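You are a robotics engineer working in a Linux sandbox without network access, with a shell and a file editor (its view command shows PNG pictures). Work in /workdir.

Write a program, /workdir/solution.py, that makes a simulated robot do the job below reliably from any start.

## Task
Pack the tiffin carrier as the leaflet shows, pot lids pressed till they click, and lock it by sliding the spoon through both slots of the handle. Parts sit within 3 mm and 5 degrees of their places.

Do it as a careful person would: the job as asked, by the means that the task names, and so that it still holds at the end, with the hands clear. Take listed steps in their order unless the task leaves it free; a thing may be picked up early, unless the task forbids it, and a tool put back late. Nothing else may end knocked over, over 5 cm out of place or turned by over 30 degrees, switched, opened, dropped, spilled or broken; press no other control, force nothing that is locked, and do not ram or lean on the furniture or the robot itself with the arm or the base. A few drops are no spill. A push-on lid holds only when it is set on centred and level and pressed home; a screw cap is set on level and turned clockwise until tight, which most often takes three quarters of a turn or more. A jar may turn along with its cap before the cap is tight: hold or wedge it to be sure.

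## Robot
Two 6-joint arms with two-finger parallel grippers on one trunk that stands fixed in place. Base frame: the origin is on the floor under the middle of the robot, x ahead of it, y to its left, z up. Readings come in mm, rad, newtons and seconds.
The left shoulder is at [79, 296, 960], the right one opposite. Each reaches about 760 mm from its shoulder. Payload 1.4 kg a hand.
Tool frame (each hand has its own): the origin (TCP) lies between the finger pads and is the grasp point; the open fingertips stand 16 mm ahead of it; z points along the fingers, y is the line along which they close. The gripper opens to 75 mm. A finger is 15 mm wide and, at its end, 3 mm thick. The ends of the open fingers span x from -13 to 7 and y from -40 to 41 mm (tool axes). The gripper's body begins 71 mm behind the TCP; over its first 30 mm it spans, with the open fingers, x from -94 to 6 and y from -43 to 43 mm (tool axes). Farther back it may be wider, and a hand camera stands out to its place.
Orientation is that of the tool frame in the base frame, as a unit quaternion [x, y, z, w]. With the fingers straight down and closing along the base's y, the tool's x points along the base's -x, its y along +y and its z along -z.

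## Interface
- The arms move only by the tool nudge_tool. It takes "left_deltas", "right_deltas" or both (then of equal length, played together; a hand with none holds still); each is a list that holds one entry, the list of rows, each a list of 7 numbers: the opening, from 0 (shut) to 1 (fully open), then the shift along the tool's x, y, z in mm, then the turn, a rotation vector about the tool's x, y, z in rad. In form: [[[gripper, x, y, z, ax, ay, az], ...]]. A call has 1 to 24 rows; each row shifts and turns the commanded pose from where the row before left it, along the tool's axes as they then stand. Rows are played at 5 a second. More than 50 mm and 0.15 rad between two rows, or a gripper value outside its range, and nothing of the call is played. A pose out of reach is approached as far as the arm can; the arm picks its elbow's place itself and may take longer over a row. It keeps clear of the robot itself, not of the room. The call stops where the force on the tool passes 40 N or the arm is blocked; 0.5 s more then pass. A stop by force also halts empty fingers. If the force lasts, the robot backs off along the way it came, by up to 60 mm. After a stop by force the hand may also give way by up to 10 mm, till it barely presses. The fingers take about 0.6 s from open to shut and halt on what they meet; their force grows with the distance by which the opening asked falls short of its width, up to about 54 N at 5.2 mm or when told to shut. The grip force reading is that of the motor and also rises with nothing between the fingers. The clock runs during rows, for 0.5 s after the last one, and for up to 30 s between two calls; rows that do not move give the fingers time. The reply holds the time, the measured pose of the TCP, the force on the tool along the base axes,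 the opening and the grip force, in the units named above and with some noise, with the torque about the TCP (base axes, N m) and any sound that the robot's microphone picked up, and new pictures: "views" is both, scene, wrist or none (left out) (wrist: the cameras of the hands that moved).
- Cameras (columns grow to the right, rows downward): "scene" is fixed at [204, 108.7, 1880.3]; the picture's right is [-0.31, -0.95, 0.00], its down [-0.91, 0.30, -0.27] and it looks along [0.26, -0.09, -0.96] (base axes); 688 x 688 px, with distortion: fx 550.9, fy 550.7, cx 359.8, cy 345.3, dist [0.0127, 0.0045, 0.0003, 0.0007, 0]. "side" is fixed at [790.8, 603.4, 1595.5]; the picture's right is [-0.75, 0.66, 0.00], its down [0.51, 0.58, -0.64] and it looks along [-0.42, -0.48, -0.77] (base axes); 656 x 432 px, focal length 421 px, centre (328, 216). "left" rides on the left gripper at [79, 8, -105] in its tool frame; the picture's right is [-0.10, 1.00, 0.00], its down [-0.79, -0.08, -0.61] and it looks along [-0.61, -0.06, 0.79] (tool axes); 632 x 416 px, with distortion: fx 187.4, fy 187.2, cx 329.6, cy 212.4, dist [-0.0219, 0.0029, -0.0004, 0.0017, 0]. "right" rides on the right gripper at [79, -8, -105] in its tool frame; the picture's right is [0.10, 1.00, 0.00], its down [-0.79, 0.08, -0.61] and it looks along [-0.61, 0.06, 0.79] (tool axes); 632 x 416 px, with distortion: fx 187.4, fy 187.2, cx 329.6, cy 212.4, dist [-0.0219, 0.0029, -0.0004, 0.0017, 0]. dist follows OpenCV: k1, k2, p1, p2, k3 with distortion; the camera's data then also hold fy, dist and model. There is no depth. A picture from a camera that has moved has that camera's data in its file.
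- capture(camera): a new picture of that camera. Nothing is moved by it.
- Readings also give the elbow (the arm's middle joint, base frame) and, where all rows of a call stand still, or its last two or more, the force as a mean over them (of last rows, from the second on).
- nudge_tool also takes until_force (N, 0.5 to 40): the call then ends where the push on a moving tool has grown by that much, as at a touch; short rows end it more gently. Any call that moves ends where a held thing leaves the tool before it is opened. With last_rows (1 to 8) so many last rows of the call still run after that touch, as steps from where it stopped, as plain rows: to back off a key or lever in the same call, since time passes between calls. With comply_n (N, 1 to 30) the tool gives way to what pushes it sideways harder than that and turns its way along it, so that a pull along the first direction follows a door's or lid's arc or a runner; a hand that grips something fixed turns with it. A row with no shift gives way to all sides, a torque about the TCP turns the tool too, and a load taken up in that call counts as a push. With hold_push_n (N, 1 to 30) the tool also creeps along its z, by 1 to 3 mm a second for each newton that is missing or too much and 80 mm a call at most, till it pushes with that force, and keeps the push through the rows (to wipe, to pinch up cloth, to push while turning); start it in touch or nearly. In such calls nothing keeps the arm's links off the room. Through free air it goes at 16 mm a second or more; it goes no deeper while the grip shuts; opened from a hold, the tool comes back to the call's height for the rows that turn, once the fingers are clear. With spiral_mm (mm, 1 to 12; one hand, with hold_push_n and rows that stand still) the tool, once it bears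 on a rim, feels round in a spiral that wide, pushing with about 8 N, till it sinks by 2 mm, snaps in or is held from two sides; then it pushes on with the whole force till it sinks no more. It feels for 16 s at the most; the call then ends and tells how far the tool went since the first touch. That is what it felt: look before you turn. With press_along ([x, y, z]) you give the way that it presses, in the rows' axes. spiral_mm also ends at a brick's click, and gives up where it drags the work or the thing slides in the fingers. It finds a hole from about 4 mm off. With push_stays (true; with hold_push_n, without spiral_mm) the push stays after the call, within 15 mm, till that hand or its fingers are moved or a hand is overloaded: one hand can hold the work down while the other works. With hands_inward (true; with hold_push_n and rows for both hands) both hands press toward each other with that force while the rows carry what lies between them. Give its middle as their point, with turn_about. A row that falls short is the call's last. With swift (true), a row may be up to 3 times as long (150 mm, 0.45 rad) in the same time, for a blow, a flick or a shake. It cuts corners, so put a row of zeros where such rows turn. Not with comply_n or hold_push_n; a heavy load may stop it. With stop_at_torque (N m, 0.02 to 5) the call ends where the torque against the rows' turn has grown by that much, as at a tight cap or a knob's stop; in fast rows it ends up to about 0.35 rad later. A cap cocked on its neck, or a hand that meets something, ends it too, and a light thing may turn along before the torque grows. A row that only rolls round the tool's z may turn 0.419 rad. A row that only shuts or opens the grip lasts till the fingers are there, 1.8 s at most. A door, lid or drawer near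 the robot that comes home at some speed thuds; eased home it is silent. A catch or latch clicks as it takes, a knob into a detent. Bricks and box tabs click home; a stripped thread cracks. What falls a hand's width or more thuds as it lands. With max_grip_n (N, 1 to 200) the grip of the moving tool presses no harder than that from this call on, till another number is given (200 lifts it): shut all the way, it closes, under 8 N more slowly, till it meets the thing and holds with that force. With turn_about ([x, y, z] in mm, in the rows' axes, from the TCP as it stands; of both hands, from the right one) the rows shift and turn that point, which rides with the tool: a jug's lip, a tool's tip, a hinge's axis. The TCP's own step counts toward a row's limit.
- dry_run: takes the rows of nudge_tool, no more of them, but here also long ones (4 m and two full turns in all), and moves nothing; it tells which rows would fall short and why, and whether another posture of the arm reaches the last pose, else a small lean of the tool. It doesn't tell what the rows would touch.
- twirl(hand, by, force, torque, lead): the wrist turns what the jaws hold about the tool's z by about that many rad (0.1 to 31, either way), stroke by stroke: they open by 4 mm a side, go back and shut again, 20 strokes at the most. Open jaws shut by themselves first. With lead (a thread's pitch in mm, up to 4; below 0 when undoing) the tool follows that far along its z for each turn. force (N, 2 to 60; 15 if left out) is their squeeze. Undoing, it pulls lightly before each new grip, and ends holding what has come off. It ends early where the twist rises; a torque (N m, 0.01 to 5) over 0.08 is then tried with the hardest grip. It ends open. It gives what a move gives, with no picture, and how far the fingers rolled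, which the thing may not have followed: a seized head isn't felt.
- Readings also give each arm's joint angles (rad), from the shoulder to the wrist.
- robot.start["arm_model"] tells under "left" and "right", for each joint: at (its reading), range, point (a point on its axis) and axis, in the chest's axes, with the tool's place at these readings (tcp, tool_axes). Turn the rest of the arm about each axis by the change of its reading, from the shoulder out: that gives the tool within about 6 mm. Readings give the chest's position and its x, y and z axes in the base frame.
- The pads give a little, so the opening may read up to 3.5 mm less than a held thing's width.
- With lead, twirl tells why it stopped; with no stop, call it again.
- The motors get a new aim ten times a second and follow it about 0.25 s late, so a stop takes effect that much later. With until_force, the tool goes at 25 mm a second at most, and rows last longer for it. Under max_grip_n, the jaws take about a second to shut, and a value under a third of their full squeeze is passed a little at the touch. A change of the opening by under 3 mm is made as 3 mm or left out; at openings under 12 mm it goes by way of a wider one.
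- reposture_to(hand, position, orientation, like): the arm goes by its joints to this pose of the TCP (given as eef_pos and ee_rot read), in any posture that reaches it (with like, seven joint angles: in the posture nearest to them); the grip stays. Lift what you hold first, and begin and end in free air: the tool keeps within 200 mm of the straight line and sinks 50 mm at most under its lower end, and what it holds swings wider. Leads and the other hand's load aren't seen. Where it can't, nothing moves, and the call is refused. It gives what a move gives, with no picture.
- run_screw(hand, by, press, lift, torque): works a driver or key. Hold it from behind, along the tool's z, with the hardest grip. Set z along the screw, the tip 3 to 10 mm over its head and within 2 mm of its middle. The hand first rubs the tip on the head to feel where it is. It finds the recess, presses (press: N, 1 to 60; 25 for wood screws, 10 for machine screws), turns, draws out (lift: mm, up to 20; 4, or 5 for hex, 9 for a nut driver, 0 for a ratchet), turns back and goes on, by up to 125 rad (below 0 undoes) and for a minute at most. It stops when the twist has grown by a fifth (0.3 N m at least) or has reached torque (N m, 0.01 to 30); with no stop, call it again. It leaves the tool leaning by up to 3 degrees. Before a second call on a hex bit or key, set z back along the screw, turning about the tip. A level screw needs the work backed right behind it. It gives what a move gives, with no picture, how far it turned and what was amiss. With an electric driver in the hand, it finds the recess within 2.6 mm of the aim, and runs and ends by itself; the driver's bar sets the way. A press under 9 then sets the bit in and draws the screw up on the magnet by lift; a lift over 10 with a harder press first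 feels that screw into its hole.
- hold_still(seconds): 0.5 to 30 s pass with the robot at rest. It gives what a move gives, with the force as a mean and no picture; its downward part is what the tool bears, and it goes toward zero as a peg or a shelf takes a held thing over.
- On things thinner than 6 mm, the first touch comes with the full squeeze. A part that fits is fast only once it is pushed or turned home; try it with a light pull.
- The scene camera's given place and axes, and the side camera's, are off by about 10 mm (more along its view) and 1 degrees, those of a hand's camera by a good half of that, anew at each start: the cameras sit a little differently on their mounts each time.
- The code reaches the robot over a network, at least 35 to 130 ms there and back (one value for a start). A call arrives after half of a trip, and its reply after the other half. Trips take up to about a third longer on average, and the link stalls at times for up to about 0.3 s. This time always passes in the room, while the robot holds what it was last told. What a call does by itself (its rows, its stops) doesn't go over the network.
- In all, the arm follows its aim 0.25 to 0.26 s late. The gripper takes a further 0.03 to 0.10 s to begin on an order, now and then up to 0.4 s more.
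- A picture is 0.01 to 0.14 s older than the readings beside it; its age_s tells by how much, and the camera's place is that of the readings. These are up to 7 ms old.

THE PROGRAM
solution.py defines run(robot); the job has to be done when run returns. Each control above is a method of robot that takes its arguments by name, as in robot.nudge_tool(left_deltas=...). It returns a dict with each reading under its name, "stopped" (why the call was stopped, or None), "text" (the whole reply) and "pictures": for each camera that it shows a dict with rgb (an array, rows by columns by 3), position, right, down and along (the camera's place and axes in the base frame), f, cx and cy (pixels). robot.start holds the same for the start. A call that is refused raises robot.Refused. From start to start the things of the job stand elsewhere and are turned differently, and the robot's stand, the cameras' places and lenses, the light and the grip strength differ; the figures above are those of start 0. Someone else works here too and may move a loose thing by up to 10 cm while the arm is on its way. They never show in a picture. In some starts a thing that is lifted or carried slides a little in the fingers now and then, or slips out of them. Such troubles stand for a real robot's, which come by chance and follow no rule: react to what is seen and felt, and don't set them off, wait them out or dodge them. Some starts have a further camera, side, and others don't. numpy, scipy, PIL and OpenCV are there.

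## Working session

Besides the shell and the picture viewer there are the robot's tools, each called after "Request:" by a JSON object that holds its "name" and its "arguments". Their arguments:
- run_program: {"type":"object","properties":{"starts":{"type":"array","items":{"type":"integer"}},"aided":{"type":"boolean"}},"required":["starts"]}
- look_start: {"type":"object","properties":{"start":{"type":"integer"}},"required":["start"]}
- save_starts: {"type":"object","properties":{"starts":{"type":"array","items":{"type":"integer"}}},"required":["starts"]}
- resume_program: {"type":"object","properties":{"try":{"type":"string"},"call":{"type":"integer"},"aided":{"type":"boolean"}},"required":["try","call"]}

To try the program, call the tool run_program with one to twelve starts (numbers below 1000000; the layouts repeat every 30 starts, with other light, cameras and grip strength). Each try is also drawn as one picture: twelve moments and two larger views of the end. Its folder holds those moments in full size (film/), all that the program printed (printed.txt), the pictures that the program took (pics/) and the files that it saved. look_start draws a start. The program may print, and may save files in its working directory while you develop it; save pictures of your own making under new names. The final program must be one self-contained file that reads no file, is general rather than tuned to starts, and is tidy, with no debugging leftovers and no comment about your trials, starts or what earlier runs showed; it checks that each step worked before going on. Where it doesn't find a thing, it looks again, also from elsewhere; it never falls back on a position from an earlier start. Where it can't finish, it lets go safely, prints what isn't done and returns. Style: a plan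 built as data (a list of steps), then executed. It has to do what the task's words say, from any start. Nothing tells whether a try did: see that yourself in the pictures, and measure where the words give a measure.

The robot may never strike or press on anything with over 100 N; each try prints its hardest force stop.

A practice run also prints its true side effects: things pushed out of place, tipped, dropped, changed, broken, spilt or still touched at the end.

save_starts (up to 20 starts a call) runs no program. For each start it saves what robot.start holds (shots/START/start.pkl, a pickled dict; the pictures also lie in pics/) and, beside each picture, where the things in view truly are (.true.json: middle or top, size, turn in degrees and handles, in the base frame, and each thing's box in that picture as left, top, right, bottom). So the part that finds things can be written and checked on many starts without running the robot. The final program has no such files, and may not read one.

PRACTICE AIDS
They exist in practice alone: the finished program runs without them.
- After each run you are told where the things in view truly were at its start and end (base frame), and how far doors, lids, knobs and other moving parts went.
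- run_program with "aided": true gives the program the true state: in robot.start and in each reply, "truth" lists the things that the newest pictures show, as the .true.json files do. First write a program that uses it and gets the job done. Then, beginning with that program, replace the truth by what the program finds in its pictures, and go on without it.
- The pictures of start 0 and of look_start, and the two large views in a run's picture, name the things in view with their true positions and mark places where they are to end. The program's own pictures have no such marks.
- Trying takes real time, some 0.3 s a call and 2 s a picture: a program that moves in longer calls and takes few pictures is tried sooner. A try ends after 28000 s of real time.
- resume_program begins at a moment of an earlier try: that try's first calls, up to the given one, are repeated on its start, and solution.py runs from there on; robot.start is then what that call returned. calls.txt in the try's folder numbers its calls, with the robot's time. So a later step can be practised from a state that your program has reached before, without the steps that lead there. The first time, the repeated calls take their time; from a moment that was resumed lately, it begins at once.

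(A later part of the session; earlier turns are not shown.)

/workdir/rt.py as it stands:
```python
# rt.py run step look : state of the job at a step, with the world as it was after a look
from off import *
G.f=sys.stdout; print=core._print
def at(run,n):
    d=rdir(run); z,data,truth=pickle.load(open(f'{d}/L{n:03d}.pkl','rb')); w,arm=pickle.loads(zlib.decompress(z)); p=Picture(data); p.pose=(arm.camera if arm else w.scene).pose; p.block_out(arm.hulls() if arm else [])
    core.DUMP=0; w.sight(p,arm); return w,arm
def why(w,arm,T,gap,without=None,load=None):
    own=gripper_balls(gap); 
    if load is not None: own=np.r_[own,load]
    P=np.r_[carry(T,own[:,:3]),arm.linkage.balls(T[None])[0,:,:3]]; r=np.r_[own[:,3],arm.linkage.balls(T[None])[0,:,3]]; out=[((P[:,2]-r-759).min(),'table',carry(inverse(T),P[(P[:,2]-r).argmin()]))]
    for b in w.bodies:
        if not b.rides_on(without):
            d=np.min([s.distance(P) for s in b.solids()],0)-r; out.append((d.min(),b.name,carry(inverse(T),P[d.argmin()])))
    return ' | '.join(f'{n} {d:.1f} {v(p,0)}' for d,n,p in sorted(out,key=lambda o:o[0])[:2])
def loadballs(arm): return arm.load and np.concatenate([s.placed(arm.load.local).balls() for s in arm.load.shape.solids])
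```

```bash
cd /workdir && cat lg.py; cat t7.py; cat t8.py; cat t9.py; grep -n "STEP\|WAY" runs/037_start160/log.txt | head -60
```

```text
# lg.py run step_from step_to [filter]: compact log view
import sys,re
run,a,b=sys.argv[1],int(sys.argv[2]),int(sys.argv[3]); lo,hi=(int(x) for x in sys.argv[4].split('-')) if len(sys.argv)>4 else (0,9999)
on=False; c=0; name=''
for l in open(f'runs/{run}/log.txt'):
    l=l.rstrip()
    m=re.match(r'STEP (\d+) (.*) call',l)
    if m: on=a<=int(m.group(1))<=b; name=m.group(2); l=l.split(' real')[0]
    if not on or re.match(r'(left|right|chest|time_s|stopped|heard)',l): continue
    m=re.match(r'\s+c(\d+) ',l)
    if m:
        c=int(m.group(1)); l=re.sub(r' t[\d.]+ r[\d.]+','',l); l=re.sub(r"\{'max_grip_n.*",'',l); l=re.sub(r"\{'the (\w+) (\w+) leant on something, up to (\d+) N': ''",r'LEANT \2 \3',l); l=re.sub(r'/\d+','',l)
    if not lo<=c<=hi and not l.startswith(('STEP','!!',' WAY')): continue
    if l.startswith('   creep') and 'SHORT' not in l: continue
    if l.startswith('  LOOK'):
        p=l.split(' | '); l=re.sub(r' hand\[([^ ]+ [^ ]+ [^ ]+) [^\]]*\]',r' h[\1]',p[0]); 
        for q in p[1:]:
            d=[float(x) for x in q[q.index('d[')+2:-1].split()]
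            if q.startswith(name) and (max(map(abs,d))>0.05) or max(map(abs,d))>0.9: l+=' | '+re.sub(r' c-?[\d.]+','',q)
    print(l.strip().replace('-0.0','0').replace('0.0','0'))
from rt import *
import re
kind=sys.argv[1]
for d in sorted(sum((glob.glob(f'runs/{r}*') for r in sys.argv[2:]),[])):
    run=d[5:]; L=open(d+'/log.txt').read().split('\n'); way=None; n=None
    for i,l in enumerate(L):
        m=re.match(r' WAY (.*) (left|right) cost ([\d.]+) drop (\d+).* put (h-?\d+ p-?\d+ r-?\d+)',l)
        if m: way=m.groups()
        m=re.match(r'  LOOK (\d+)',l)
        if m: n=int(m.group(1))
        m=re.match(r'   c\d+ \w1 t\S+ r\S+ \[(.*?)\] lag \[(.*?)\].* F \[(.*?)\] g([\d.]+)/.*max_grip',l)
        if m and way and kind in way[0] and 'T[' in ''.join(L[i-2:i]) and float(m.group(1).split()[2])>840:
            p=re.match(r'   c\d+ \w+ t\S+ r\S+ \[(.*?)\] lag \[(.*?)\].* F \[(.*?)\] g([\d.]+)/',[x for x in L[i-3:i] if x.startswith('   c') and 'creep' not in x][-1])
            w,arm=at(run,n); f=lambda s:np.array(s.split(),float); T=pose(f(p.group(1)),arm.pose[:3,:3])
            mv=T[:3,:3].T@(f(m.group(1))-f(p.group(1)))
            tr=[x for x in L[i:i+14] if x.startswith('  TRUE')]; t=re.search(r'tilt (\d+)',tr[0]).group(1) if tr else '?'
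            W=HANDLING[way[0]].width
            print(run.replace('_start',':'),way[0][0],'c'+way[2],'d'+way[3],way[4],'g',p.group(4),m.group(4),'dy %.1f'%mv[1],'t'+t,'|',why(w,arm,T,float(m.group(4)),arm.load))
import re,glob,collections,sys
import numpy as np
kind=sys.argv[1]
C=collections.defaultdict(lambda:[0,0])
for d in sorted(glob.glob('runs/0[23]*')):
    if d[5:8] in('035','036'): continue
    way=None
    try: L=open(d+'/log.txt').read().split('\n')
    except OSError: continue
    for l in L:
        m=re.match(r' WAY (.*) (left|right) cost ([\d.]+) drop (\d+).* put h(-?\d+) p(-?\d+) r(-?\d+)',l)
        if m: way=m.groups()
        m=re.match(r'  TRUE (.*'+kind+r') \[(\S+) (\S+) (\S+)\] yaw (\S+) tilt (\d+).* goal \[(\S+) (\S+)',l)
        if m:
            g=m.groups(); e=np.array(g[1:3],float)-np.array(g[6:8],float)
            if np.hypot(*e)>25: continue
            bad=int(g[5])>5 or np.hypot(*e)>3.2 or (kind=='roll' and abs(float(g[4]))>=4)
            k=(int(way[3]),round(abs(int(way[6]))/5)*5); C[k][0]+=1; C[k][1]+=int(g[5])>5
            if bad: print(d[5:],way,e.round(1),'yaw',g[4],'tilt',g[5])
for k in sorted(C): print(k,C[k],end='; ')
from sc3 import *
from rt import why
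H0=HANDLING['orange laddoo']
def table(job,k,arm,drops=(17,20,23,27,32)):
    w=job.world; step=PLAN[k]; goal=job.goal(step); part=job.candidates(step)[0]; S=w.solids(part)
    for a in 0,5,7,10:
        g=grips([shift(z=17.3)],[nip(3.5,13.5,p) for p in range(-10,61,5)],sorted({-a,a})); out=''
        for d in drops:
            low=moved(goal@headings(5)[:,None]@g,d*Z)
            c=strain(arm,np.stack([low,drawn_back(low,30),moved(low,(65-d)*Z)],2),40,S,2)
            if np.isfinite(c.min()):
                T=low.reshape(-1,4,4)[c.argmin()]; out+=f' | d{d} c{c.min():.0f} {describe(T)} {arm.room(T[None])[0]:.0f}/{clearance(arm,T[None],40,S)[0]:.1f}'
            else: out+=' | --'
        print('  ',arm.side[0],out)
for run in sys.argv[1:]:
    run,k=run.split(':'); k=int(k); job=state(run,k); print(run,v(six(job.frame.pose),0))
    for arm in job.world.arms[::-1]: table(job,k,arm)
2:STEP 0 frame call 0 real 0 cpu 1 {}
24: WAY frame left cost 4.6 drop 0 from [584.5  90.7 759. ] pick h1 p40 r-0 put h-15 p40 r-0 grip [ -3.5  69.  200.7]
53:STEP 1 red tin call 29 real 385 cpu 80 {'nud': (21, 123), 'cap': (8, 15)}
54: WAY red tin left cost 5.9 drop 0 from [467.4 433.7 759. ] pick h51 p40 r-0 put h34 p40 r0 grip [-50.   40.   52.8]
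98:STEP 2 handle call 59 real 471 cpu 84 {'nud': (44, 193), 'cap': (15, 26)}
101: WAY handle left cost 2.2 drop 0 from [461.4  88.7 759. ] pick h-89 p0 r30 put h-90 p0 r30 grip [ 3.  -2.  75.5]
135:STEP 3 pot call 85 real 582 cpu 102 {'nud': (64, 266), 'cap': (21, 36)}
136: WAY pot left cost 9.9 drop 4 from [422.8 -76.  759. ] pick h-45 p40 r0 put h-75 p40 r0 grip [-5.4  0.  41.8]
171:STEP 4 pot call 107 real 643 cpu 109 {'nud': (79, 310), 'cap': (28, 47)}
172: WAY pot right cost 8.2 drop 0 from [ 424.5 -215.1  759. ] pick h85 p45 r-0 put h50 p45 r-0 grip [-5.6  0.  41.3]
221:STEP 5 pot call 136 real 763 cpu 120 {'nud': (100, 405), 'cap': (36, 60)}
222: WAY pot left cost 3.5 drop 0 from [ 424.1 -146.   758.8] pick h-55 p40 r0 put h-16 p40 r-0 grip [-5.4  0.  41.8]
269:STEP 6 pot lid call 170 real 868 cpu 125 {'nud': (126, 493), 'cap': (44, 71)}
270: WAY pot lid left cost 16.6 drop 0 from [493.2 -75.6 759.1] pick h-45 p35 r-0 put h-81 p35 r-0 grip [-5.9  0.  21.1]
308:STEP 7 pot lid call 198 real 964 cpu 132 {'nud': (147, 573), 'cap': (51, 81)}
309: WAY pot lid right cost 11.2 drop 0 from [ 494.2 -145.4  759.1] pick h75 p35 r-0 put h60 p35 r-0 grip [-5.9  0.  21.1]
359:STEP 8 pot lid call 235 real 1088 cpu 138 {'nud': (177, 680), 'cap': (58, 91)}
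360: WAY pot lid right cost 6.6 drop 0 from [ 495.  -215.4  759.1] pick h-65 p45 r0 put h-6 p45 r0 grip [-7.2  0.  20.3]
406:STEP 9 carrier lid call 268 real 1197 cpu 142 {'nud': (204, 777), 'cap': (64, 99)}
408:STEP 10 green tin call 268 real 1197 cpu 142 {'nud': (204, 777), 'cap': (64, 99)}
409: WAY green tin left cost 4.8 drop 0 from [627.4 436.1 759. ] pick h-59 p40 r0 put h-75 p40 r-0 grip [56.1 30.8 52.8]
463:STEP 11 divider call 307 real 1325 cpu 147 {'nud': (235, 887), 'cap': (72, 111)}
464: WAY divider right cost 14.9 drop 0 from [603.5 -99.6 758.5] pick h46 p50 r0 put h29 p51 r-1 grip [20.  20.  35.6]
499:STEP 12 orange laddoo call 330 real 1429 cpu 152 {'nud': (251, 973), 'cap': (79, 125)}
500: WAY orange laddoo right cost 13.1 drop 20 from [ 575.  -226.3  758.9] pick h0 p40 r-5 put h64 p40 r-6 grip [-6.   1.1 29.8]
542:STEP 13 orange laddoo call 358 real 1538 cpu 158 {'nud': (272, 1064), 'cap': (86, 137)}
543: WAY orange laddoo right cost 20.8 drop 20 from [ 645.  -225.6  758.9] pick h-0 p45 r-10 put h-16 p46 r-10 grip [-7.1  2.1 29.1]
577:STEP 14 white laddoo call 380 real 1622 cpu 163 {'nud': (287, 1131), 'cap': (93, 148)}
578: WAY white laddoo right cost 12.6 drop 20 from [ 576.  -296.6  758.9] pick h-20 p45 r0 put h-6 p46 r-0 grip [-7.1  0.  29.3]
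615:STEP 15 white laddoo call 405 real 1709 cpu 168 {'nud': (306, 1204), 'cap': (99, 158)}
616: WAY white laddoo right cost 10.6 drop 20 from [ 646.  -295.9  758.8] pick h0 p40 r0 put h-16 p41 r-0 grip [-6.   0.  29.9]
652:STEP 16 yellow tin call 428 real 1790 cpu 173 {'nud': (323, 1270), 'cap': (105, 168)}
653: WAY yellow tin left cost 2.2 drop 0 from [424.1 273.6 759. ] pick h-39 p40 r0 put h-56 p40 r-0 grip [42.2 48.1 52.8]
693:STEP 17 roll call 457 real 1892 cpu 178 {'nud': (345, 1355), 'cap': (112, 180)}
694: WAY roll right cost 16.6 drop 8 from [ 503.3 -300.4  759.1] pick h-89 p45 r-0 put h74 p45 r-11 grip [-0.   4.6 21.3]
734:STEP 18 roll call 486 real 1993 cpu 181 {'nud': (369, 1445), 'cap': (117, 188)}
735: WAY roll right cost 10.9 drop 8 from [ 451.3 -301.1  759.1] pick h-89 p45 r0 put h74 p45 r-1 grip [-0.   4.6 21.3]
774:STEP 19 roll call 511 real 2091 cpu 186 {'nud': (388, 1528), 'cap': (123, 199)}
775: WAY roll right cost 11.4 drop 16 from [ 399.2 -301.9  759.1] pick h-89 p40 r-0 put h74 p40 r-1 grip [-0.   5.6 21.9]
814:STEP 20 carrier lid call 540 real 2195 cpu 189 {'nud': (411, 1619), 'cap': (129, 208)}
815: WAY carrier lid left cost 6.4 drop 0 from [601.9 286.8 759.3] pick h-15 p40 r0 put h-31 p41 r0 grip [-6.2  0.  32.8]
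852:STEP 21 handle call 566 real 2292 cpu 193 {'nud': (431, 1702), 'cap': (135, 218)}
853: WAY handle left cost 2.3 drop 0 from [471.6 433.4 759. ] pick h89 p-0 r-45 put h74 p-0 r-45 grip [-4.2 -2.  74.5]
893:STEP 22 spoon call 595 real 2395 cpu 196 {'nud': (454, 1792), 'cap': (141, 228)}
894: WAY spoon right cost 2.8 drop 0 from [376.7  66.3 775.1] pick h91 p35 r0 put h74 p35 r0 grip [ -0.  -93.3   6.3]
```

```bash
cd /workdir && sed -n 542,577p runs/037_start160/log.txt | cut -c1-260; echo; python3 lg.py 037_start154 13 13 | cut -c1-240; grep -n "LADDOO\|laddoo" src/s[1-8]*.py | cut -c1-220
```

```text
STEP 13 orange laddoo call 358 real 1538 cpu 158 {'nud': (272, 1064), 'cap': (86, 137)}
 WAY orange laddoo right cost 20.8 drop 20 from [ 645.  -225.6  758.9] pick h-0 p45 r-10 put h-16 p46 r-10 grip [-7.1  2.1 29.1]
   c359 r17 t534.8 r11.4 [638.8 -211.7 843.7] lag [1.7 -1.7 0.4] 0.8 F [-5 -0 0] g40.7/0    
   c360 r1 t535.9 r2.1 [639.4 -211.7 844.2] lag [1.1 -1.7 -0.1] 0.4 F [-2 -1 -0] g48.6/0    {'max_grip_n': 200}
  LOOK 99 c361 r hand[-0.5 0.3 -0.2 -0.1 -0.1 0.1] fg0.47  | orange laddoo 144 s0.37 c1.0 d[0.1 -0.4 0.0 -0.0 0.0 0.0]
   c362 r1 t537.1 r2.2 [639.6 -213.5 844.5] lag [0.4 -2.0 -0.8] 0.7 F [-1 0 2] g48.6/0    
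   creep -> [-1.6 -0.8 -2.3] [-0.1 0.3 -0.1] 
  LOOK 100 c363 r hand[0.0 0.2 -0.0 -0.0 -0.0 -0.0] fg0.48  | orange laddoo 144 s0.37 c1.0 d[0.2 -0.8 0.0 0.0 0.0 -0.0]
   c364 r3 t538.7 r2.8 [639.0 -220.2 815.8] lag [0.8 -0.6 0.3] 0.5 F [1 1 0] g48.6/0    
   c365 r3 t540.0 r2.5 [638.4 -224.9 787.9] lag [0.6 -0.8 0.3] 0.5 F [2 0 -1] g48.6/0    
   creep -> [-0.2 0.2 0.2] [0.3 -0.3 -0.0] 
   c366 r2 t541.8 r4.1 [638.1 -224.9 787.1] lag [0.9 -0.8 1.1] 0.5 F [1 1 2] g36.7/5    {'max_grip_n': 3}
   c367 r4 t543.2 r4.2 [638.5 -225.4 836.7] lag [0.2 -0.4 5.7] 0.4 F [-3 0 -1] g36.7/6 T[640 -267 826 y0 t0]   
   creep -> [-0.4 0.5 5.4] [0.0 -0.4 0.0] 
  LOOK 101 c368 r hand[0.2 1.0 0.2 -0.1 -0.0 -0.0] fg0.38  | orange laddoo 90 s0.52 c0.4 d[0.2 0.1 -0.1 -0.0 0.0 -0.0]
   c369 r14 t547.5 r10.7 [425.8 36.7 913.2] lag [2.6 -1.1 1.7] 0.5 F [-2 -5 -1] g36.7/5 T[430 -5 903 y-16 t1]   
  LOOK 102 c370 r hand[-0.6 0.5 -0.2 0.1 -0.1 0.0] fg0.44  | orange laddoo 90 s0.55 c0.6 d[0.3 -0.0 -0.2 0.0 -0.0 -0.0]
   c371 r4 t549.6 r5.4 [482.9 36.6 914.0] lag [0.8 0.0 0.8] 0.2 F [-3 -4 -2] g36.7/5 T[487 -6 904 y-16 t1]   
   c372 r4 t551.0 r3.9 [537.4 37.1 910.2] lag [1.9 -0.3 1.7] 0.3 F [-4 -5 -1] g36.7/5 T[541 -6 900 y-16 t1]   
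   creep -> [0.8 -0.2 0.3] [-0.1 0.1 -0.2] 
  LOOK 103 c373 r hand[-0.1 0.3 -0.2 -0.2 0.0 -0.0] fg0.52  | green tin 1285 s0.45 c-1.0 d[0.0 -0.3 -0.0 0.0 0.0 0.0] | frame 806 s0.46 c-1.0 d[0.7 -0.3 0.0 0.0 -0.1 -0.0] | orange laddoo 90 s0.61 c0.7 d[0.1 0.0 -0.0 0.0 -0.0 -0.0]
   c374 r3 t552.9 r4.8 [538.4 35.7 879.3] lag [2.4 0.2 3.1] 0.2 F [1 2 1] g36.7/5 T[563 59 836 y64 t1]   
   c375 r1 t553.7 r2.1 [539.2 36.7 881.5] lag [2.1 -0.3 1.9] 0.3 F [-4 -4 -0] g36.7/5 T[563 59 836 y64 t1]   
   creep -> [-0.1 -0.5 -0.7] [0.0 -0.0 -0.0] 
  LOOK 104 c376 r hand[0.6 0.0 -0.3 0.0 -0.0 -0.1] fg0.51  | green tin 1075 s0.46 c-1.0 d[0.0 -0.1 -0.0 -0.0 -0.1 -0.0] | frame 609 s0.42 c-1.0 d[0.3 -0.3 0.0 0.0 -0.0 0.1] | orange laddoo 78 s0.43 c0.7 d[0.1 0.0 -0.1 0.0 -0.0 -0.0]
   c377 r2 t555.4 r4.2 [539.0 35.4 866.2] lag [2.6 0.2 1.8] 0.2 F [1 1 0] g36.7/6 T[563 59 836 y64 t1]   
   creep -> [0.5 0.4 -0.3] [0.1 0.0 0.3] 
   c378 r1 t556.7 r4.1 [539.3 36.3 867.4] lag [2.3 -0.7 0.6] 0.2 F [-2 -2 0] g40.7/0    {'max_grip_n': 200}
   c379 r3 t558.2 r2.6 [541.5 41.7 897.6] lag [1.7 -0.3 1.1] 0.4 F [-5 -5 -1] g40.7/0    
   creep -> [-0.8 -0.3 -0.7] [0.2 0.1 -0.0] 
  LOOK 105 c380 r hand[-0.7 -0.6 0.5 0.1 -0.1 0.1] fg0.55  | green tin 1289 s0.45 c-1.0 d[-0.1 -0.1 -0.1 -0.0 -0.0 -0.1] | frame 715 s0.46 c-1.0 d[-0.7 0.6 -0.0 -0.0 -0.0 -0.0] | orange laddoo 42 s0.10 c0.4 d[-0.0 -0.0 -0.0 -0.0 0.0 -0.0]
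  LOOK 106 c380 r hand[-0.7 -0.6 0.5 0.1 -0.1 0.1] fg0.55  | green tin 1289 s0.45 c-1.0 d[-0.1 -0.1 -0.1 -0.0 -0.0 -0.1] | frame 715 s0.46 c-1.0 d[-0.7 0.6 -0.0 -0.0 -0.0 -0.0] | orange laddoo 42 s0.09 c0.4 d[-0.1 0.3 -0.0 0.0 0.0 -0.0]
  MISFIT orange laddoo [0.6 0.0 0.0] [-0.3 -0.5 -0.0 0.0 0.0 0.3]
  FRAME [554.3 66.5 758.9 -0.1 -0.0 -15.7] | orange laddoo [1.6 35.0 58.6 -0.7 -0.9 79.5] T[563 59 836 y64 t1] | orange laddoo [1.8 -35.2 58.5 0.0 -1.0 0.1] T[563 59 836 y64 t1]
  TRUE orange laddoo [-0.4 34.2 -6.0] yaw -10 tilt 1 basetilt 1 est [-0.3 -0.5 -0.0 0.0 0.0 0.3] goal [0.0 -35.0 3.4]
STEP 14 white laddoo call 380 real 1622 cpu 163 {'nud': (287, 1131), 'cap': (93, 148)}

STEP 13 orange laddoo call 341
WAY orange laddoo right cost 11.7 drop 14 from [ 611.9 -402.8  759. ] pick h90 p0 r-10 put h115 p-1 r-11 grip [ 3.5  2.3 30.6]
c342 r15 [602.2 -397.7 843.1] lag [-3.8 -1.1 -0.7] 0.8 F [-6 1 -0] g40.5
c343 r1 [602.2 -397.5 843.4] lag [-3.8 -1.2 -0.9] 0.8 F [-3 0 0] g48.5
LOOK 92 c344 r h[-1.3 -0.1 -0.2] fg0.60  | orange laddoo 123 s0.52 d[-0.5 -0.4 0 0 0 0]
c345 r1 [601.6 -398.5 843.6] lag [-3.3 -1.9 -0.6] 0.7 F [-0 1 0] g48.5
LOOK 93 c346 r h[-0.3 -0.2 0.1] fg0.60  | orange laddoo 122 s0.55 d[0.1 0 0 0 0 0]
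c347 r2 [605.6 -399.5 817.0] lag [-2.7 -1.2 -1.0] 0.5 F [-3 2 0] g48.5
c348 r2 [609.7 -399.7 790.1] lag [-2.5 -1.4 -1.4] 0.5 F [-1 1 1] g48.5
c349 r2 [610.5 -400.1 789.4] lag [-3.3 -1.1 -0.7] 0.4 F [-2 1 -0] g36.5
c350 r4 [609.8 -400.7 841.1] lag [-2.0 -0.7 2.0] 0.7 F [-4 1 -1] g36.5 T[590 -417 830 y0 t1]
LOOK 94 c351 r h[-0.6 -0.3 -0.2] fg0.56  | orange laddoo 99 s0.61 d[0.3 0.3 0.1 0 0 0]
c352 r10 [539.1 -306.7 898.7] lag [-1.1 0.1 0.6] 0.5 F [4 0 -0] g36.5 T[518 -326 887 y8 t0]
c353 r10 [471.4 -210.8 956.0] lag [-2.4 0.9 0.2] 0.5 F [2 1 -1] g36.5 T[450 -230 944 y17 t1]
c354 r10 [400.2 -114.8 1014.0] lag [-1.9 0.7 -0.9] 0.4 F [0 0 -1] g36.5 T[378 -134 1003 y25 t1]
c355 r4 [491.3 -81.6 938.4] lag [-0.9 0.5 -1.5] 0.2 F [-4 -3 -1] g36.5 T[468 -98 927 y24 t1]
LOOK 95 c356 r h[-1.6 0.1 0.1] fg0.49  | orange laddoo 99 s0.54 d[-0.1 0.1 0.1 0 0 0]
c357 r4 [510 -115.2 913.3] lag [-0.8 0.5 -1.5] 0.3 F [-2 -0 0] g36.5 T[488 -132 902 y25 t1]
LOOK 96 c358 r h[0 -0.1 -0.1] fg0.42  | orange laddoo 90 s0.54 d[-0.1 0 0.1 0 0 0]
c359 r3 [511.4 -115.2 883.7] lag [-0.9 -0.4 -2.6] 0.3 F [3 1 -0] g36.5 T[490 -133 872 y25 t1]
c360 r1 [511.4 -116.4 882.0] lag [-1.0 0.3 -1.5] 0.3 F [0 0 0] g36.5 T[489 -133 871 y25 t1]
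LOOK 97 c361 r h[-0.3 0.2 -0.2] fg0.40
c362 r2 [512.7 -116.7 862.3] lag [-1.6 0.6 -2.4] 0.3 F [0 1 -0] g36.5 T[491 -133 851 y25 t1]
c363 r1 [512.3 -116.7 862.0] lag [-1.2 0.6 -2.1] 0.3 F [0 1 1] g39.8
c364 r3 [507.6 -118.3 889.7] lag [-1.7 -0.4 -0.4] 0.3 F [-3 -2 -1] g40.5
LOOK 98 c365 r h[0.2 -0.1 0] fg0.41
LOOK 99 c365 r h[0.2 -0.1 0] fg0.41
MISFIT orange laddoo [0.8 0 0] [0.8 -0.2 0 0 0 130]
FRAME [522.5 -83.9 759.0 0.2 0 165.0] | orange laddoo [-1.3 -33.8 58.9 -1.0 0.5 -100.1] T[506 -67 836 y65 t1] | orange laddoo [-2.6 35.0 58.6 -0.6 0.8 -50.2] T[493 -127 837 y5 t34]
TRUE orange laddoo [2.4 -28.3 -5.0] yaw -70 tilt 34 basetilt 1 est [0.8 -0.2 0 0 0 130] goal [0 -35.0 3.4]
src/s2_parts.py:86:def laddoo_shape(colour):
src/s7_world.py:177:          ("pot", pot_shape(), 3), ("white laddoo", laddoo_shape("white"), 2), ("roll", roll_shape(), 3),
src/s7_world.py:178:          ("orange laddoo", laddoo_shape("orange"), 2), ("handle", handle_shape(), 1), ("divider", divider_shape(), 1)]
```

```bash
cd /workdir && cat src/s7*.py src/s8*.py
```

```text
# ---------------------------------------------------------------- the arms

class Setback(Exception):
    """A step did not go as planned. `lost` are the things that are not where they were taken to be."""

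    def __init__(self, reason, lost=()):
        super().__init__(reason)
        self.lost = list(lost)


class Arm:
    """Moves one hand to true poses, making up for the arm's known errors and for its friction."""

    WIDEST, NEAR = 75.0, 3.5
    PLAY = doubt(0.6, 0.6, 0.15, 0.15)
    MOUNT = np.r_[3.3, 3.3, 8, np.radians([0.37] * 3)]

    def __init__(self, robot, belief, side):
        start = robot.start
        self.robot, self.belief, self.side, self.sign = robot, belief, side, 1 if side == "left" else -1
        self.linkage = Linkage(start["arm_model"][side], np.array(start["chest position"]))
        self.command, self.bias = self.reading_in(start), np.zeros(6)
        self.flange = Flange(belief, self.linkage, self.command)
        self.hand = Node(belief, self.flange, np.eye(4), self.PLAY)
        mount = inverse(self.command) @ Picture(start["pictures"][side]).pose
        self.camera = Node(belief, self.hand, mount, self.MOUNT)
        self.fingers = Body(belief, "fingers", Shape(), self.hand)
        self.gap, self.opening = start[side + "_finger_gap"], self.WIDEST
        self.force, self.squeeze, self.load, self.sounds, self.passed = np.zeros(3), 0.0, None, [], []

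    @property
    def pose(self):
        return self.hand.pose

    def reading_in(self, reply):
        return pose(reply[self.side + "_eef_pos"], Rotation.from_quat(reply[self.side + "_ee_rot"]).as_matrix())

    def read(self, reply):
        reading = self.reading_in(reply)
        distance, angle = apart(self.flange.reading, reading)
        keep = np.exp(-distance / 150 - angle / 30)
        self.hand.local = from_vector(keep * to_vector(self.hand.local))
        self.belief.loosen(self.hand, np.diag(self.PLAY) * np.sqrt(1 - keep ** 2), keep)
        self.flange.read(reading)
        self.gap, self.squeeze = reply[self.side + "_finger_gap"], reply[self.side + "_finger_force"]
        self.force = np.array(reply[self.side + "_wrist_force"], float)
        if reply.get("heard"):
            self.sounds.append(str(reply["heard"]))

    def room(self, targets):
        """How many degrees true poses of the tool leave to the arm's limits."""
        return self.linkage.room(targets @ inverse(self.flange.offset(self.linkage.error_modes(targets))))

    def aim(self, target):
        """The command that brings the tool to a true pose."""
        reading = self.flange.reading_for(target @ inverse(self.hand.local))
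        return moved(reading, self.bias[:3]) @ from_vector(np.r_[0, 0, 0, self.bias[3:]])

    def miss(self, target):
        """What the tool lacks to a true pose: a shift in the world's axes and a turn in its own."""
        return np.r_[target[:3, 3] - self.pose[:3, 3], to_vector(inverse(self.pose) @ target)[3:]]

    def play(self, commands, **options):
        """Runs through commanded poses. A stop by the robot is a setback."""
        for first in range(0, len(commands), 24):
            poses = [self.command, *commands[first:first + 24]]
            rows = [[self.opening / self.WIDEST, *to_vector(inverse(a) @ b).tolist()] for a, b in zip(poses, poses[1:])]
            reply = self.robot.nudge_tool(**{self.side + "_deltas": [rows]}, **options)
            self.command = poses[-1]
            self.read(reply)
            short = [key for key in reply if "out of reach" in key]
            if reply["stopped"] or short:
                self.command = self.flange.reading
                raise Setback(f"the {self.side} arm was stopped: {reply['stopped'] or short[0]}")

    def slide(self, command):
        self.play(between(self.command, command, 14, 4))

    def go(self, corners):
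        """Moves through free air along straight lines, with a rest at each corner."""
        commands, start, step = [], self.pose, 32 if self.load else 45
        for corner in corners:
            for target in between(start, corner, step, step / 5.6):
                previous = commands[-1] if commands else self.command
                commands += list(between(previous, self.aim(target), 49, 8.4))
            commands, start = commands + commands[-1:], corner
        self.passed += corners
        self.play(commands[:-1])
        self.bias += 0.5 * self.miss(corners[-1])

    def error(self, target, way=0 * Z):
        """How far the fingers and their load are from a pose; a miss along the way counts half."""
        points = np.r_[ring(25, 0), carry(self.load.local, self.load.shape.points[::8])] if self.load else ring(25, 0)
        misses = carry(target, points) - carry(self.pose, points)
        return np.sqrt(np.mean(dot(misses, misses) - 0.75 * (misses @ way) ** 2))

    def is_blocked(self, way):
        return (self.command - self.flange.reading)[:3, 3] @ way > 4 and -self.force @ way > 7

    def creep(self, target, tolerance, leg=50, give=np.inf):
        """Moves straight to a pose and corrects what friction leaves. Tells whether it got there.

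        It eases off where the force rises, or where something holds the hand back by more than `give`.
        """
        way = unit(self.miss(target)[:3]) * (np.linalg.norm(self.miss(target)[:3]) > 3)
        points, bias = list(between(self.pose, target, leg, 20)), self.bias.copy()
        self.passed.append(target)
        for k, point in enumerate(points + [target] * 3):
            self.slide(self.aim(point))
            if self.is_blocked(way) or np.linalg.norm((self.bias - bias + self.miss(point))[:3]) > give:
                error, self.bias = self.error(target), bias
                self.slide(self.aim(self.pose))
                return error < self.NEAR
            self.bias += 0.7 * self.miss(point)
            if k >= len(points) - 1 and self.error(target, way) < tolerance:
                return True
        return self.error(target) < self.NEAR

    def press_down(self):
        """Presses straight down, harder each time till something clicks, and eases off. Tells whether it clicked."""
        def clicked():
            return any(word in sound for sound in self.sounds for word in ("snap", "click"))

        start = self.command
        for force in range(0, 36, 5):
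            if clicked() or self.force[2] > 28:
                break
            self.slide(self.linkage.exerting(moved(start, -5 * Z), -force * Z))
        self.slide(start)
        return clicked()

    def open_to(self, gap):
        self.opening = float(min(gap, self.WIDEST))
        self.play([self.command], max_grip_n=200)

    def grip(self, openings, force):
        """Shuts the fingers through some openings, to the last as far as a force lets them. Tells whether that ran through."""
        for opening in openings[:-1]:
            self.open_to(opening)
        self.opening = openings[-1]
        try:
            self.play([self.command] * 2, max_grip_n=force)
        except Setback:
            return False
        return True

    def holds(self, width):
        return self.squeeze > 0.7 and self.gap > 0.5 and abs(self.gap - width + 1) < 4

    def hulls(self):
        """The convex pieces of the gripper that its camera sees."""
        pieces = [cuts[k:k + 2].reshape(-1, 3) for cuts in finger_cuts(self.gap) for k in range(len(cuts) - 1)]
        return [carry(self.pose, corners) for corners in pieces + [PALM, MOTOR]]

    def viewpoint(self, place, farthest):
        """A pose above all things from which the camera sees a place on the table."""
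        way = (place - self.linkage.base)[:2]
        distance = np.clip(np.linalg.norm(way) - 80, 220, farthest)
        heading = np.degrees(np.arctan2(way[1], way[0]))
        return pose((*(self.linkage.base[:2] + distance * unit(way)), TABLE_HEIGHT + 250)) @ pointing(heading, distance / 10 - 20)

    def parking(self):
        return self.viewpoint(self.linkage.base + [80, 200 * self.sign, 0], 220)


# ---------------------------------------------------------------- the table and what stands on it

TABLE_HEIGHT = 759.0
WITHIN_REACH = (200, -660), (780, 660)

SPOON_ON_STAND, SPOON_ON_TABLE = spoon_shape(shift(z=15.7)), spoon_shape(shift(z=2) @ turn(X, -1.2))

# The things, in the order in which they are sought, and how many there are of each.
THINGS = [("leaflet", leaflet_shape(), 1), ("pot lid", pot_lid_shape(), 3), ("spoon", SPOON_ON_STAND, 1),
          ("carrier lid", lid_shape(), 1), ("red tin", tin_shape("red"), 1), ("green tin", tin_shape("green"), 1),
          ("yellow tin", tin_shape("yellow"), 1), ("frame", frame_shape(), 1),
          ("pot", pot_shape(), 3), ("white laddoo", laddoo_shape("white"), 2), ("roll", roll_shape(), 3),
          ("orange laddoo", laddoo_shape("orange"), 2), ("handle", handle_shape(), 1), ("divider", divider_shape(), 1)]


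class World:
    """All that the program knows of the things, the hands and the cameras."""

    def __init__(self, robot):
        self.robot, self.belief = robot, Belief()
        self.arms = [Arm(robot, self.belief, side) for side in ("left", "right")]
        self.bodies = [Body(self.belief, name, shape) for name, shape, count in THINGS for _ in range(count)]
        self.scene = Node(self.belief, None, Picture(robot.start["pictures"]["scene"]).pose,
                          np.r_[10, 10, 20, np.radians([1, 1, 1])])

    def __getitem__(self, name):
        return next(body for body in self.bodies if body.name == name)

    def solids(self, without=None):
        return [solid for body in self.bodies if not body.rides_on(without) for solid in body.solids()]

    def fit(self, body):
        """How well the last picture showed a body, with what rides on it, where it is taken to be."""
        riders = [other for other in self.bodies if other.rides_on(body)]
        return sum(other.seen * other.support for other in riders) / max(sum(other.seen for other in riders), 40)

    def take_picture(self, arm=None):
        name = arm.side if arm else "scene"
        picture = Picture(self.robot.capture(camera=name)["pictures"][name])
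        picture.pose = (arm.camera if arm else self.scene).pose
        picture.block_out(arm.hulls() if arm else [])
        return picture

    def sight(self, picture, arm=None):
        """Corrects all estimates by a picture of an arm's camera, or of the scene camera."""
        if arm is None:
            return Sighting(self.belief, picture, self.scene, self.bodies).run([self.bodies])
        arm.fingers.own_shape = gripper_shape(arm.gap, arm.sign)
        standing = [body for body in self.bodies if body is not arm.load]
        return Sighting(self.belief, picture, arm.camera, self.bodies, arm.fingers).run([[arm.fingers], standing])

    def look(self, arm):
        picture = self.take_picture(arm)
        self.sight(picture, arm)
        return picture

    def locate(self, sought, pictures):
        """Puts things where the pictures show them best on the table, clear of all the others."""
        search = Search(pictures, *WITHIN_REACH, TABLE_HEIGHT)
        known = [body for body in self.bodies if body not in sought and body.parent is None]

        def is_free(places):
            solids = [solid for other in self.bodies if any(map(other.rides_on, known)) for solid in other.solids()]
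            raised = places + 10 * Z
            free = np.any([p.shows(raised) & ~hidden_by(solids, p.pose[:3, 3], raised) for p in pictures], axis=0)
            for other in known:
                local = carry(inverse(other.pose), places)
                free &= np.hypot(local[:, 0], local[:, 1]) > other.shape.radius + body.shape.radius
                free &= (local[:, 0] < 100) | (other.name != "leaflet")
            return free

        for body in sorted(sought, key=self.bodies.index):
            frame = search.best(body.shape, is_free)
            if frame is None:
                raise Setback(f"the {body.name} is nowhere to be seen", sought)
            body.settle(None, frame, doubt(4, 0.3, 0.3, 4) if tilt_of(frame) < 3 else doubt(4, 4, 6, 0))
            known.append(body)

    def tell_tins_apart(self, tins, pictures):
        """The tins differ in the colour of their bands."""
        solids = self.solids()

        def votes(colour, tin):
            spots = carry(tin.pose, TIN_BAND)
            return sum(picture.likeness(colour, picture.project(spots))
                       @ (picture.shows(spots) & ~hidden_by(solids, picture.pose[:3, 3], spots)) for picture in pictures)

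        order = max(permutations(tins), key=lambda order: sum(votes(a.name.split()[0], b) for a, b in zip(tins, order)))
        for tin, frame in zip(tins, [tin.pose for tin in order]):
            tin.local = frame

    def find_heading(self, body, pictures, margin):
        """Turns a nearly round body to where its lugs, rings or straps show better by a margin. Tells whether it did."""
        def fit(frame, picture):
            eye = carry(inverse(frame), picture.pose[:3, 3])
            points, spans = body.shape.points[body.shape.plain:], body.shape.spans[body.shape.plain:]
            shown = picture.shows(carry(frame, points)) & ~hidden_by(body.shape.solids, eye, points)
            pixels, ahead = (picture.project(carry(frame, p[shown])) for p in (points, points + spans))
            tangents = ahead - pixels
            return picture.edge_score(pixels, tangents[:, ::-1] * [1, -1], 1) @ np.minimum(np.linalg.norm(tangents, axis=1), 4)

        turns = headings(1.5, 42 if body.in_hand else 360 / len(body.shape.turns))
        fits = np.array([sum(fit(body.pose @ way, picture) for picture in pictures) for way in turns])
        turned, askew = turns[:, 0, 0] < 0.998, np.abs(turns[:, 0, 1]) > 0.06
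        best = np.argmax(fits - 0.15 * askew * np.abs(fits) - margin * turned)
        if turned[best]:
            body.settle(body.parent, body.pose @ turns[best], doubt(2, 0.3, 0.3, 2))
        return turned[best]

    def glance(self, arm, place, farthest):
        """A parked hand goes out to look at a place, and comes back."""
        arm.go([arm.viewpoint(place, farthest)])
        picture = self.look(arm)
        arm.go([arm.parking()])
        return picture

    def survey(self, sought):
        """With the arms parked, finds things in the scene's picture and has the hands' cameras bear that out."""
        pictures, doubtful = [self.take_picture()], sought
        laden = {body.parent for body in self.bodies}
        for farthest in (300, 470, 400, 470, 350) if sought else ():
            for body in laden.intersection(doubtful):
                body.loosen(doubt(15 if farthest == 300 else 45, 0.3, 0.3, 10))
            self.locate([body for body in doubtful if body not in laden], pictures)
            self.sight(pictures[0])
            for arm in self.arms:
                own = [body.pose[:3, 3] for body in doubtful if arm.sign * body.pose[1, 3] >= 0]
                if own:
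                    pictures.append(self.glance(arm, np.mean(own, 0) if farthest == 300 else own[0], farthest))
                    doubtful = [body for body in doubtful if not body.shows_well()]
            if not doubtful:
                break
        for body in laden.intersection(doubtful):
            if self.fit(body) < 0.22:
                raise Setback(f"the {body.name} is nowhere to be seen", sought)
        self.tell_tins_apart([body for body in sought if body.name.endswith("tin")], pictures)
        for body in sought:
            if body.name.endswith(("tin", "frame")) and body not in laden:
                self.find_heading(body, pictures, margin=15)


# ---------------------------------------------------------------- planning

AMPLE = 30.0


def clearance(arm, tools, gap, solids, load=None):
    """For a stack of the tool's poses, how far the arm and its load stay from solids and from the table."""
    own = gripper_balls(gap) if load is None else np.r_[gripper_balls(gap), load]
    wrist = arm.linkage.balls(tools)
    points = np.concatenate([carry(tools, own[:, :3]), wrist[..., :3]], 1).reshape(-1, 3).astype(np.float32)
    radii = np.tile(np.r_[own[:, 3], wrist[0, :, 3]], len(tools)).astype(np.float32)
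    x, y, z = np.ascontiguousarray(points.T)
    least = np.minimum(2 * (z - radii - TABLE_HEIGHT) + 2, AMPLE)
    lowest = (z - radii).min()
    for solid in solids:
        centre, half = solid.bounds
        if centre[2] + half[2] + AMPLE < lowest:
            continue
        near = np.flatnonzero(np.abs(y - np.float32(centre[1])) - radii < half[1] + AMPLE)
        for column, k in (z, 2), (x, 0):
            near = near[np.abs(column[near] - centre[k]) - radii[near] < half[k] + AMPLE]
        if len(near):
            least[near] = np.minimum(least[near], solid.distance(points[near]) - radii[near])
    return least.reshape(len(tools), -1).min(1)


def drawn_back(tools, distance):
    """The tool, moved up as steeply as it can while its pads slide along what lies between them."""
    across = tools[..., :3, 1]
    return moved(tools, distance * unit(Z - across * across[..., 2:]))


def strain(arm, paths, gap, solids, wanted, reserve=0.0):
    """How near each path, a row of the tool's poses, comes to the arm's limits, to obstacles and to a level view."""
    flat = paths.reshape((-1,) + paths.shape[-3:])
    room = np.full(len(flat), -1.0)
    likely = np.flatnonzero(arm.linkage.room(flat[:, 0]) > -25)
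    room[likely] = arm.room(flat[likely]).min(1) - reserve
    cost, reached = np.full(len(flat), np.inf), np.flatnonzero(room > 1.5)
    if len(reached):
        clear = clearance(arm, flat[reached].reshape(-1, 4, 4), gap, solids).reshape(len(reached), -1).min(1)
        slope = flat[reached, 0, 2, :3] @ unit(arm.camera.local[:3, 3])
        crowding = 10 * np.exp(-np.maximum(clear, -4) / wanted) + 2 * np.maximum(-4 - clear, 0)
        cost[reached] = 10 * np.exp(-room[reached] / 4) + crowding + 4 * np.exp(-10 * slope)
    return cost.reshape(paths.shape[:-3])


def waypoints(arm, goal, count):
    """Poses through which a way may lead, and which of them the hand has passed before.

    The others lie beside each end, on arcs about the shoulder, and at random between the ends.
    """
    start, shoulder = arm.pose, pose(arm.linkage.base)
    random, nodes = np.random.default_rng(count), [start, goal]
    for frame in arm.passed[:-40:-1]:
        if all(sum(apart(frame, node)) > 8 for node in nodes):
            nodes.append(frame)
    known = len(nodes)
    sweep = np.diff([np.degrees(np.arctan2(*(end - shoulder)[1::-1, 3])) for end in (start, goal)])[0]
    for (end, sign), part in product(((start, 1), (goal, -1)), (1 / 3, 2 / 3, 1)):
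        nodes.append(shoulder @ turn(Z, sign * part * sweep) @ inverse(shoulder) @ end)
    for end in start, goal:
        backward = unit(-end[:3, 2] * [1, 1, 0] + 0.3 * end[:3, 0] * [1, 1, 0])
        nodes += [moved(end, way * far + Z * up)
                  for way, far in ((X, 0), *product((-X, backward), (50, 110, 180))) for up in (0, 40, 100)][1:]
    for end in [start, goal] * count:
        place = start[:3, 3] + random.random() * (goal - start)[:3, 3] + random.uniform((-180, -60, 0), (20, 60, 130))
        axes = turn(Z, random.uniform(-100, 100)) @ end if arm.load else pointing(*random.uniform((-60, 10), (60, 40)))
        nodes.append(pose(place, axes[:3, :3]))
        step = random.random() * random.uniform((-170, -80, -10, -50), (20, 80, 90, 50))
        nodes.append(pose(end[:3, 3] + step[:3], (turn(Z, step[3]) @ end)[:3, :3]))
    return np.array(nodes), np.arange(len(nodes)) < known


def cheapest_legs(costs):
    """The cost and the legs of the cheapest path from node 0 to node 1."""
    total, previous = dijkstra(costs, indices=0, return_predecessors=True)
    legs = [(previous[1], 1)]
    while legs[0][0] > 0:
        legs.insert(0, (previous[legs[0][0]], legs[0][0]))
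    return total[1], legs


def route(arm, goal, solids):
    """The corners of a clear way to a goal, each with the least clearance on the way to it. A load stays level.

    Legs are checked only as the cheapest path comes to use them; those that pass where one was blocked are tried later.
    """
    load = arm.load and np.concatenate([solid.placed(arm.load.local).balls() for solid in arm.load.shape.solids])
    for count in 25, 60, 100:
        nodes, known = waypoints(arm, goal, count)
        clear = clearance(arm, nodes, arm.gap, solids, load)
        least = min(4, clear[0] - 1, clear[1] - 1)
        room = arm.room(nodes)
        nodes, tightest = nodes[known | (clear > least + 3) & (room > 3)], min(0.5, room[0] - 0.5)
        spans = nodes[None, :, :3, 3] - nodes[:, None, :3, 3]
        cosine = (np.einsum("aij,bij->ab", nodes[:, :3, :3], nodes[:, :3, :3]) - 1) / 2
        costs = np.linalg.norm(spans, axis=-1) + 60 * np.arccos(np.clip(cosine, -1, 1)) + 50
        suspect, margins, best, lowest = np.zeros_like(costs), np.full_like(costs, np.nan), None, np.inf
        for turn_number in range(8 * count):
            total, legs = cheapest_legs(costs + suspect * np.isnan(margins))
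            if total >= 0.97 * lowest or best and turn_number > 80:
                break
            for a, b in [leg for leg in legs[::-1] if np.isnan(margins[leg])]:
                steps = between(nodes[a], nodes[b], 12, 4)
                room = arm.room(steps)
                clear = clearance(arm, steps, arm.gap, solids, load) if room.min() > tightest else room - 99
                margins[a, b] = clear.min()
                costs[a, b] += (150 * np.exp(-clear / 5) + 0.4 * (AMPLE - clear)).sum() if clear.min() > least else np.inf
                if clear.min() < 12:
                    spot = steps[clear.argmin(), :3, 3] - nodes[:, None, :3, 3]
                    along = np.clip(dot(spot, spans) / (dot(spans, spans) + 1), 0, 1)
                    suspect += 40 * (np.linalg.norm(along[..., None] * spans - spot, axis=-1) < 35)
                if clear.min() <= least:
                    break
            if sum(costs[leg] for leg in legs) < lowest:
                best, lowest = [(nodes[b], margins[a, b]) for a, b in legs], sum(costs[leg] for leg in legs)
        if best:
            return best
    raise Setback(f"the {arm.side} arm finds no clear way")
```

```bash
cd /workdir && export OMP_NUM_THREADS=1 && python3 t8.py laddoo; echo; timeout 500 python3 t7.py laddoo 033 034 037 2>&1 | grep -E "r-?(9|1[0-9]) " | cut -c1-200; sed -n 80,125p src/s2_parts.py
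```

```text
024_start3 ('white laddoo', 'right', '16.5', '24', '-12', '51', '5') [ 2.6 -2.6] yaw -59 tilt 5
024_start3 ('white laddoo', 'right', '16.5', '20', '-12', '31', '5') [ 3.4 -1.1] yaw -89 tilt 5
024_start9 ('orange laddoo', 'right', '35.4', '24', '-14', '49', '-11') [ 1.2 -7. ] yaw -71 tilt 39
026_start31 ('white laddoo', 'right', '16.4', '24', '-21', '50', '0') [ 3.  -2.1] yaw -61 tilt 0
026_start43 ('orange laddoo', 'right', '17.1', '20', '-10', '30', '-13') [ 0.7 -9.5] yaw 79 tilt 35
028_start33 ('orange laddoo', 'right', '29.8', '29', '-17', '50', '-6') [0.7 5.4] yaw 89 tilt 1
029_start63 ('white laddoo', 'right', '22.7', '29', '-1', '46', '0') [  7.5 -12.4] yaw -52 tilt 38
029_start82 ('orange laddoo', 'right', '16.9', '24', '78', '40', '-10') [8.3 7.2] yaw -47 tilt 40
030_start103 ('orange laddoo', 'right', '17.2', '20', '-38', '45', '-6') [-2.5  2.4] yaw 73 tilt 1
037_start154 ('orange laddoo', 'right', '11.7', '14', '115', '-1', '-11') [2.4 6.7] yaw -70 tilt 34
(14, 5) [2, 0]; (14, 10) [1, 1]; (16, 0) [1, 0]; (16, 5) [2, 0]; (17, 0) [16, 0]; (17, 5) [4, 0]; (17, 10) [2, 0]; (20, 0) [36, 0]; (20, 5) [24, 0]; (20, 10) [11, 0]; (20, 15) [1, 1]; (23, 0) [1, 0]; (23, 10) [6, 0]; (24, 0) [21, 0]; (24, 5) [15, 0]; (24, 10) [32, 2]; (29, 0) [1, 1]; (29, 5) [1, 0]; (29, 10) [5, 0]; 
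034:120 o c20.7 d23 h-16 p51 r-9 g 36.6 40.6 dy 0.6 t1 | green tin 1.0 [5 -23 -4] | divider 1.6 [6 22 8]
034:121 o c18.1 d20 h-23 p46 r-10 g 36.9 41.1 dy 0.3 t1 | divider 0.9 [6 23 8] | frame 1.8 [-53 -41 -61]
034:123 o c19.8 d23 h-16 p51 r-10 g 36.8 40.8 dy -0.5 t1 | divider 0.5 [5 23 4] | green tin 1.5 [5 -24 -8]
034:133 o c15.6 d20 h-33 p40 r-11 g 37.0 40.9 dy -0.2 t1 | divider 0.6 [-2 22 16] | green tin 5.2 [5 -23 0]
034:145 o c12.6 d20 h56 p44 r-10 g 36.8 40.6 dy 0.3 t1 | divider 2.2 [6 -22 16] | green tin 7.2 [-14 23 4]
034:145 o c13.4 d20 h-24 p39 r-11 g 36.4 40.2 dy 0.5 t1 | divider 2.0 [-2 21 16] | green tin 4.4 [5 -23 -4]
037:150 o c9.0 d17 h52 p40 r-9 g 36.3 40.2 dy -0.6 t1 | divider 2.7 [6 -22 12] | frame 4.3 [-91 -24 -56]
037:150 o c21.7 d23 h-18 p49 r-9 g 36.9 41.1 dy -0.6 t1 | divider 1.0 [6 23 8] | frame 1.1 [-62 -41 -61]
037:151 o c16.1 d20 h-28 p39 r-10 g 36.1 40.0 dy -0.6 t1 | divider 0.3 [-2 21 16] | frame 2.5 [-71 -41 -61]
037:153 o c11.3 d20 h56 p44 r-10 g 36.9 41.0 dy -0.5 t1 | divider 2.9 [6 -22 16] | green tin 6.3 [-14 23 4]
037:153 o c19.6 d23 h-14 p49 r-11 g 36.8 40.8 dy 0.0 t1 | divider 1.9 [6 22 8] | green tin 2.4 [5 -23 0]
037:154 o c11.7 d14 h115 p-1 r-11 g 36.5 39.8 dy 0.4 t34 | divider 0.3 [-6 -22 12] | green tin 1.2 [4 25 -16]
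037:159 o c16.6 d23 h-14 p45 r-11 g 37.1 41.1 dy 0.2 t1 | divider 1.1 [5 23 4] | green tin 1.5 [5 -24 -4]
037:160 o c20.8 d20 h-16 p46 r-10 g 36.7 40.7 dy 0.7 t1 | frame 0.1 [-53 -41 -61] | divider 0.2 [5 23 4]
037:163 o c13.7 d17 h-29 p41 r-10 g 36.3 40.4 dy -0.1 t1 | frame 0.8 [-71 -41 -61] | divider 0.8 [-6 22 12]
        shape.box((-60, -1.3, 0), (60, 1.3, 36), blade)
        for x in -59.5, 59.5:
            shape.path(carry(blade, [(x, 0, 1), (x, 0, 35)]))
    return shape


def laddoo_shape(colour):
    shape = Shape(16, turns=ANY_TURN, shown=(1, 1, 1, 0, 0, 0), slack=0.3)
    shape.globes.append((17.1 * Z, 18.75))
    shape.tube(0, 0.3, 17.3, 17.3, padding=18.3)
    shape.paint(colour, ring(10, 32.5), ring(26, 17.1))
    return shape


def roll_shape(width=1.0):
    """A roll, squashed to a part of its width."""
    shape = Shape(9, headings(10, 180), HALF_TURNS, shown=(1, 1, 1, 1, 0, 1), slack=0.15)
    shape.rod((0, -32, 10.3), (0, 32, 10.3), 10.35)
    for side, (y, radius) in product((-1, 1), ((34.3, 10.25), (36.6, 5.45))):
        shape.circle(shift(0, side * y, 10.3) @ ALONG_Y, radius)
    shape.tube(0, 10.3 * width - 1, -32.8, 32.8, shift(z=10.3) @ ALONG_Y, padding=1)
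    shape.paint("white", [(0, y, 20.8) for y in range(-28, 29, 7)], ring(1, 10.3) * [19, 50, 1])
    shape.scale[0], shape.gripped = width, roll_shape(0.92) if width == 1 else shape
    return shape


def lid_shape():
    shape = Shape(50, np.r_[STILL, headings(30) @ shift(z=21) @ turn(X, 21)], **ROUND)
    shape.circle(shift(z=8.3), TIN_RADIUS)
    shape.plain = len(shape.points)
    shape.circle(shift(z=24), 14.2)
    shape.tube(0, TIN_RADIUS, 5.5, 8)
    shape.tube(0, 61, 0, 5.5)
    shape.tube(0, 30, 8, 12.5)
    shape.tube(0, 14.2, 8, 24)
    shape.paint("steel", ring(45, 8), ring(76, 8))
    return shape


def handle_shape():
    shape = Shape(15, headings(6, 180), HALF_TURNS)
    shape.rod((0, -37, 70.3), (0, 37, 70.3), 8.85)
    shape.tube(0, 8.5, -38, 38, shift(z=70.3) @ ALONG_Y)
    for side in HALF_TURNS:
        shape.circle(side @ shift(0, 38, 70.3) @ ALONG_Y, 8.85)
        shape.rectangle(side @ shift(0, 69.3, 42.8), 17.3, 5.6)
```

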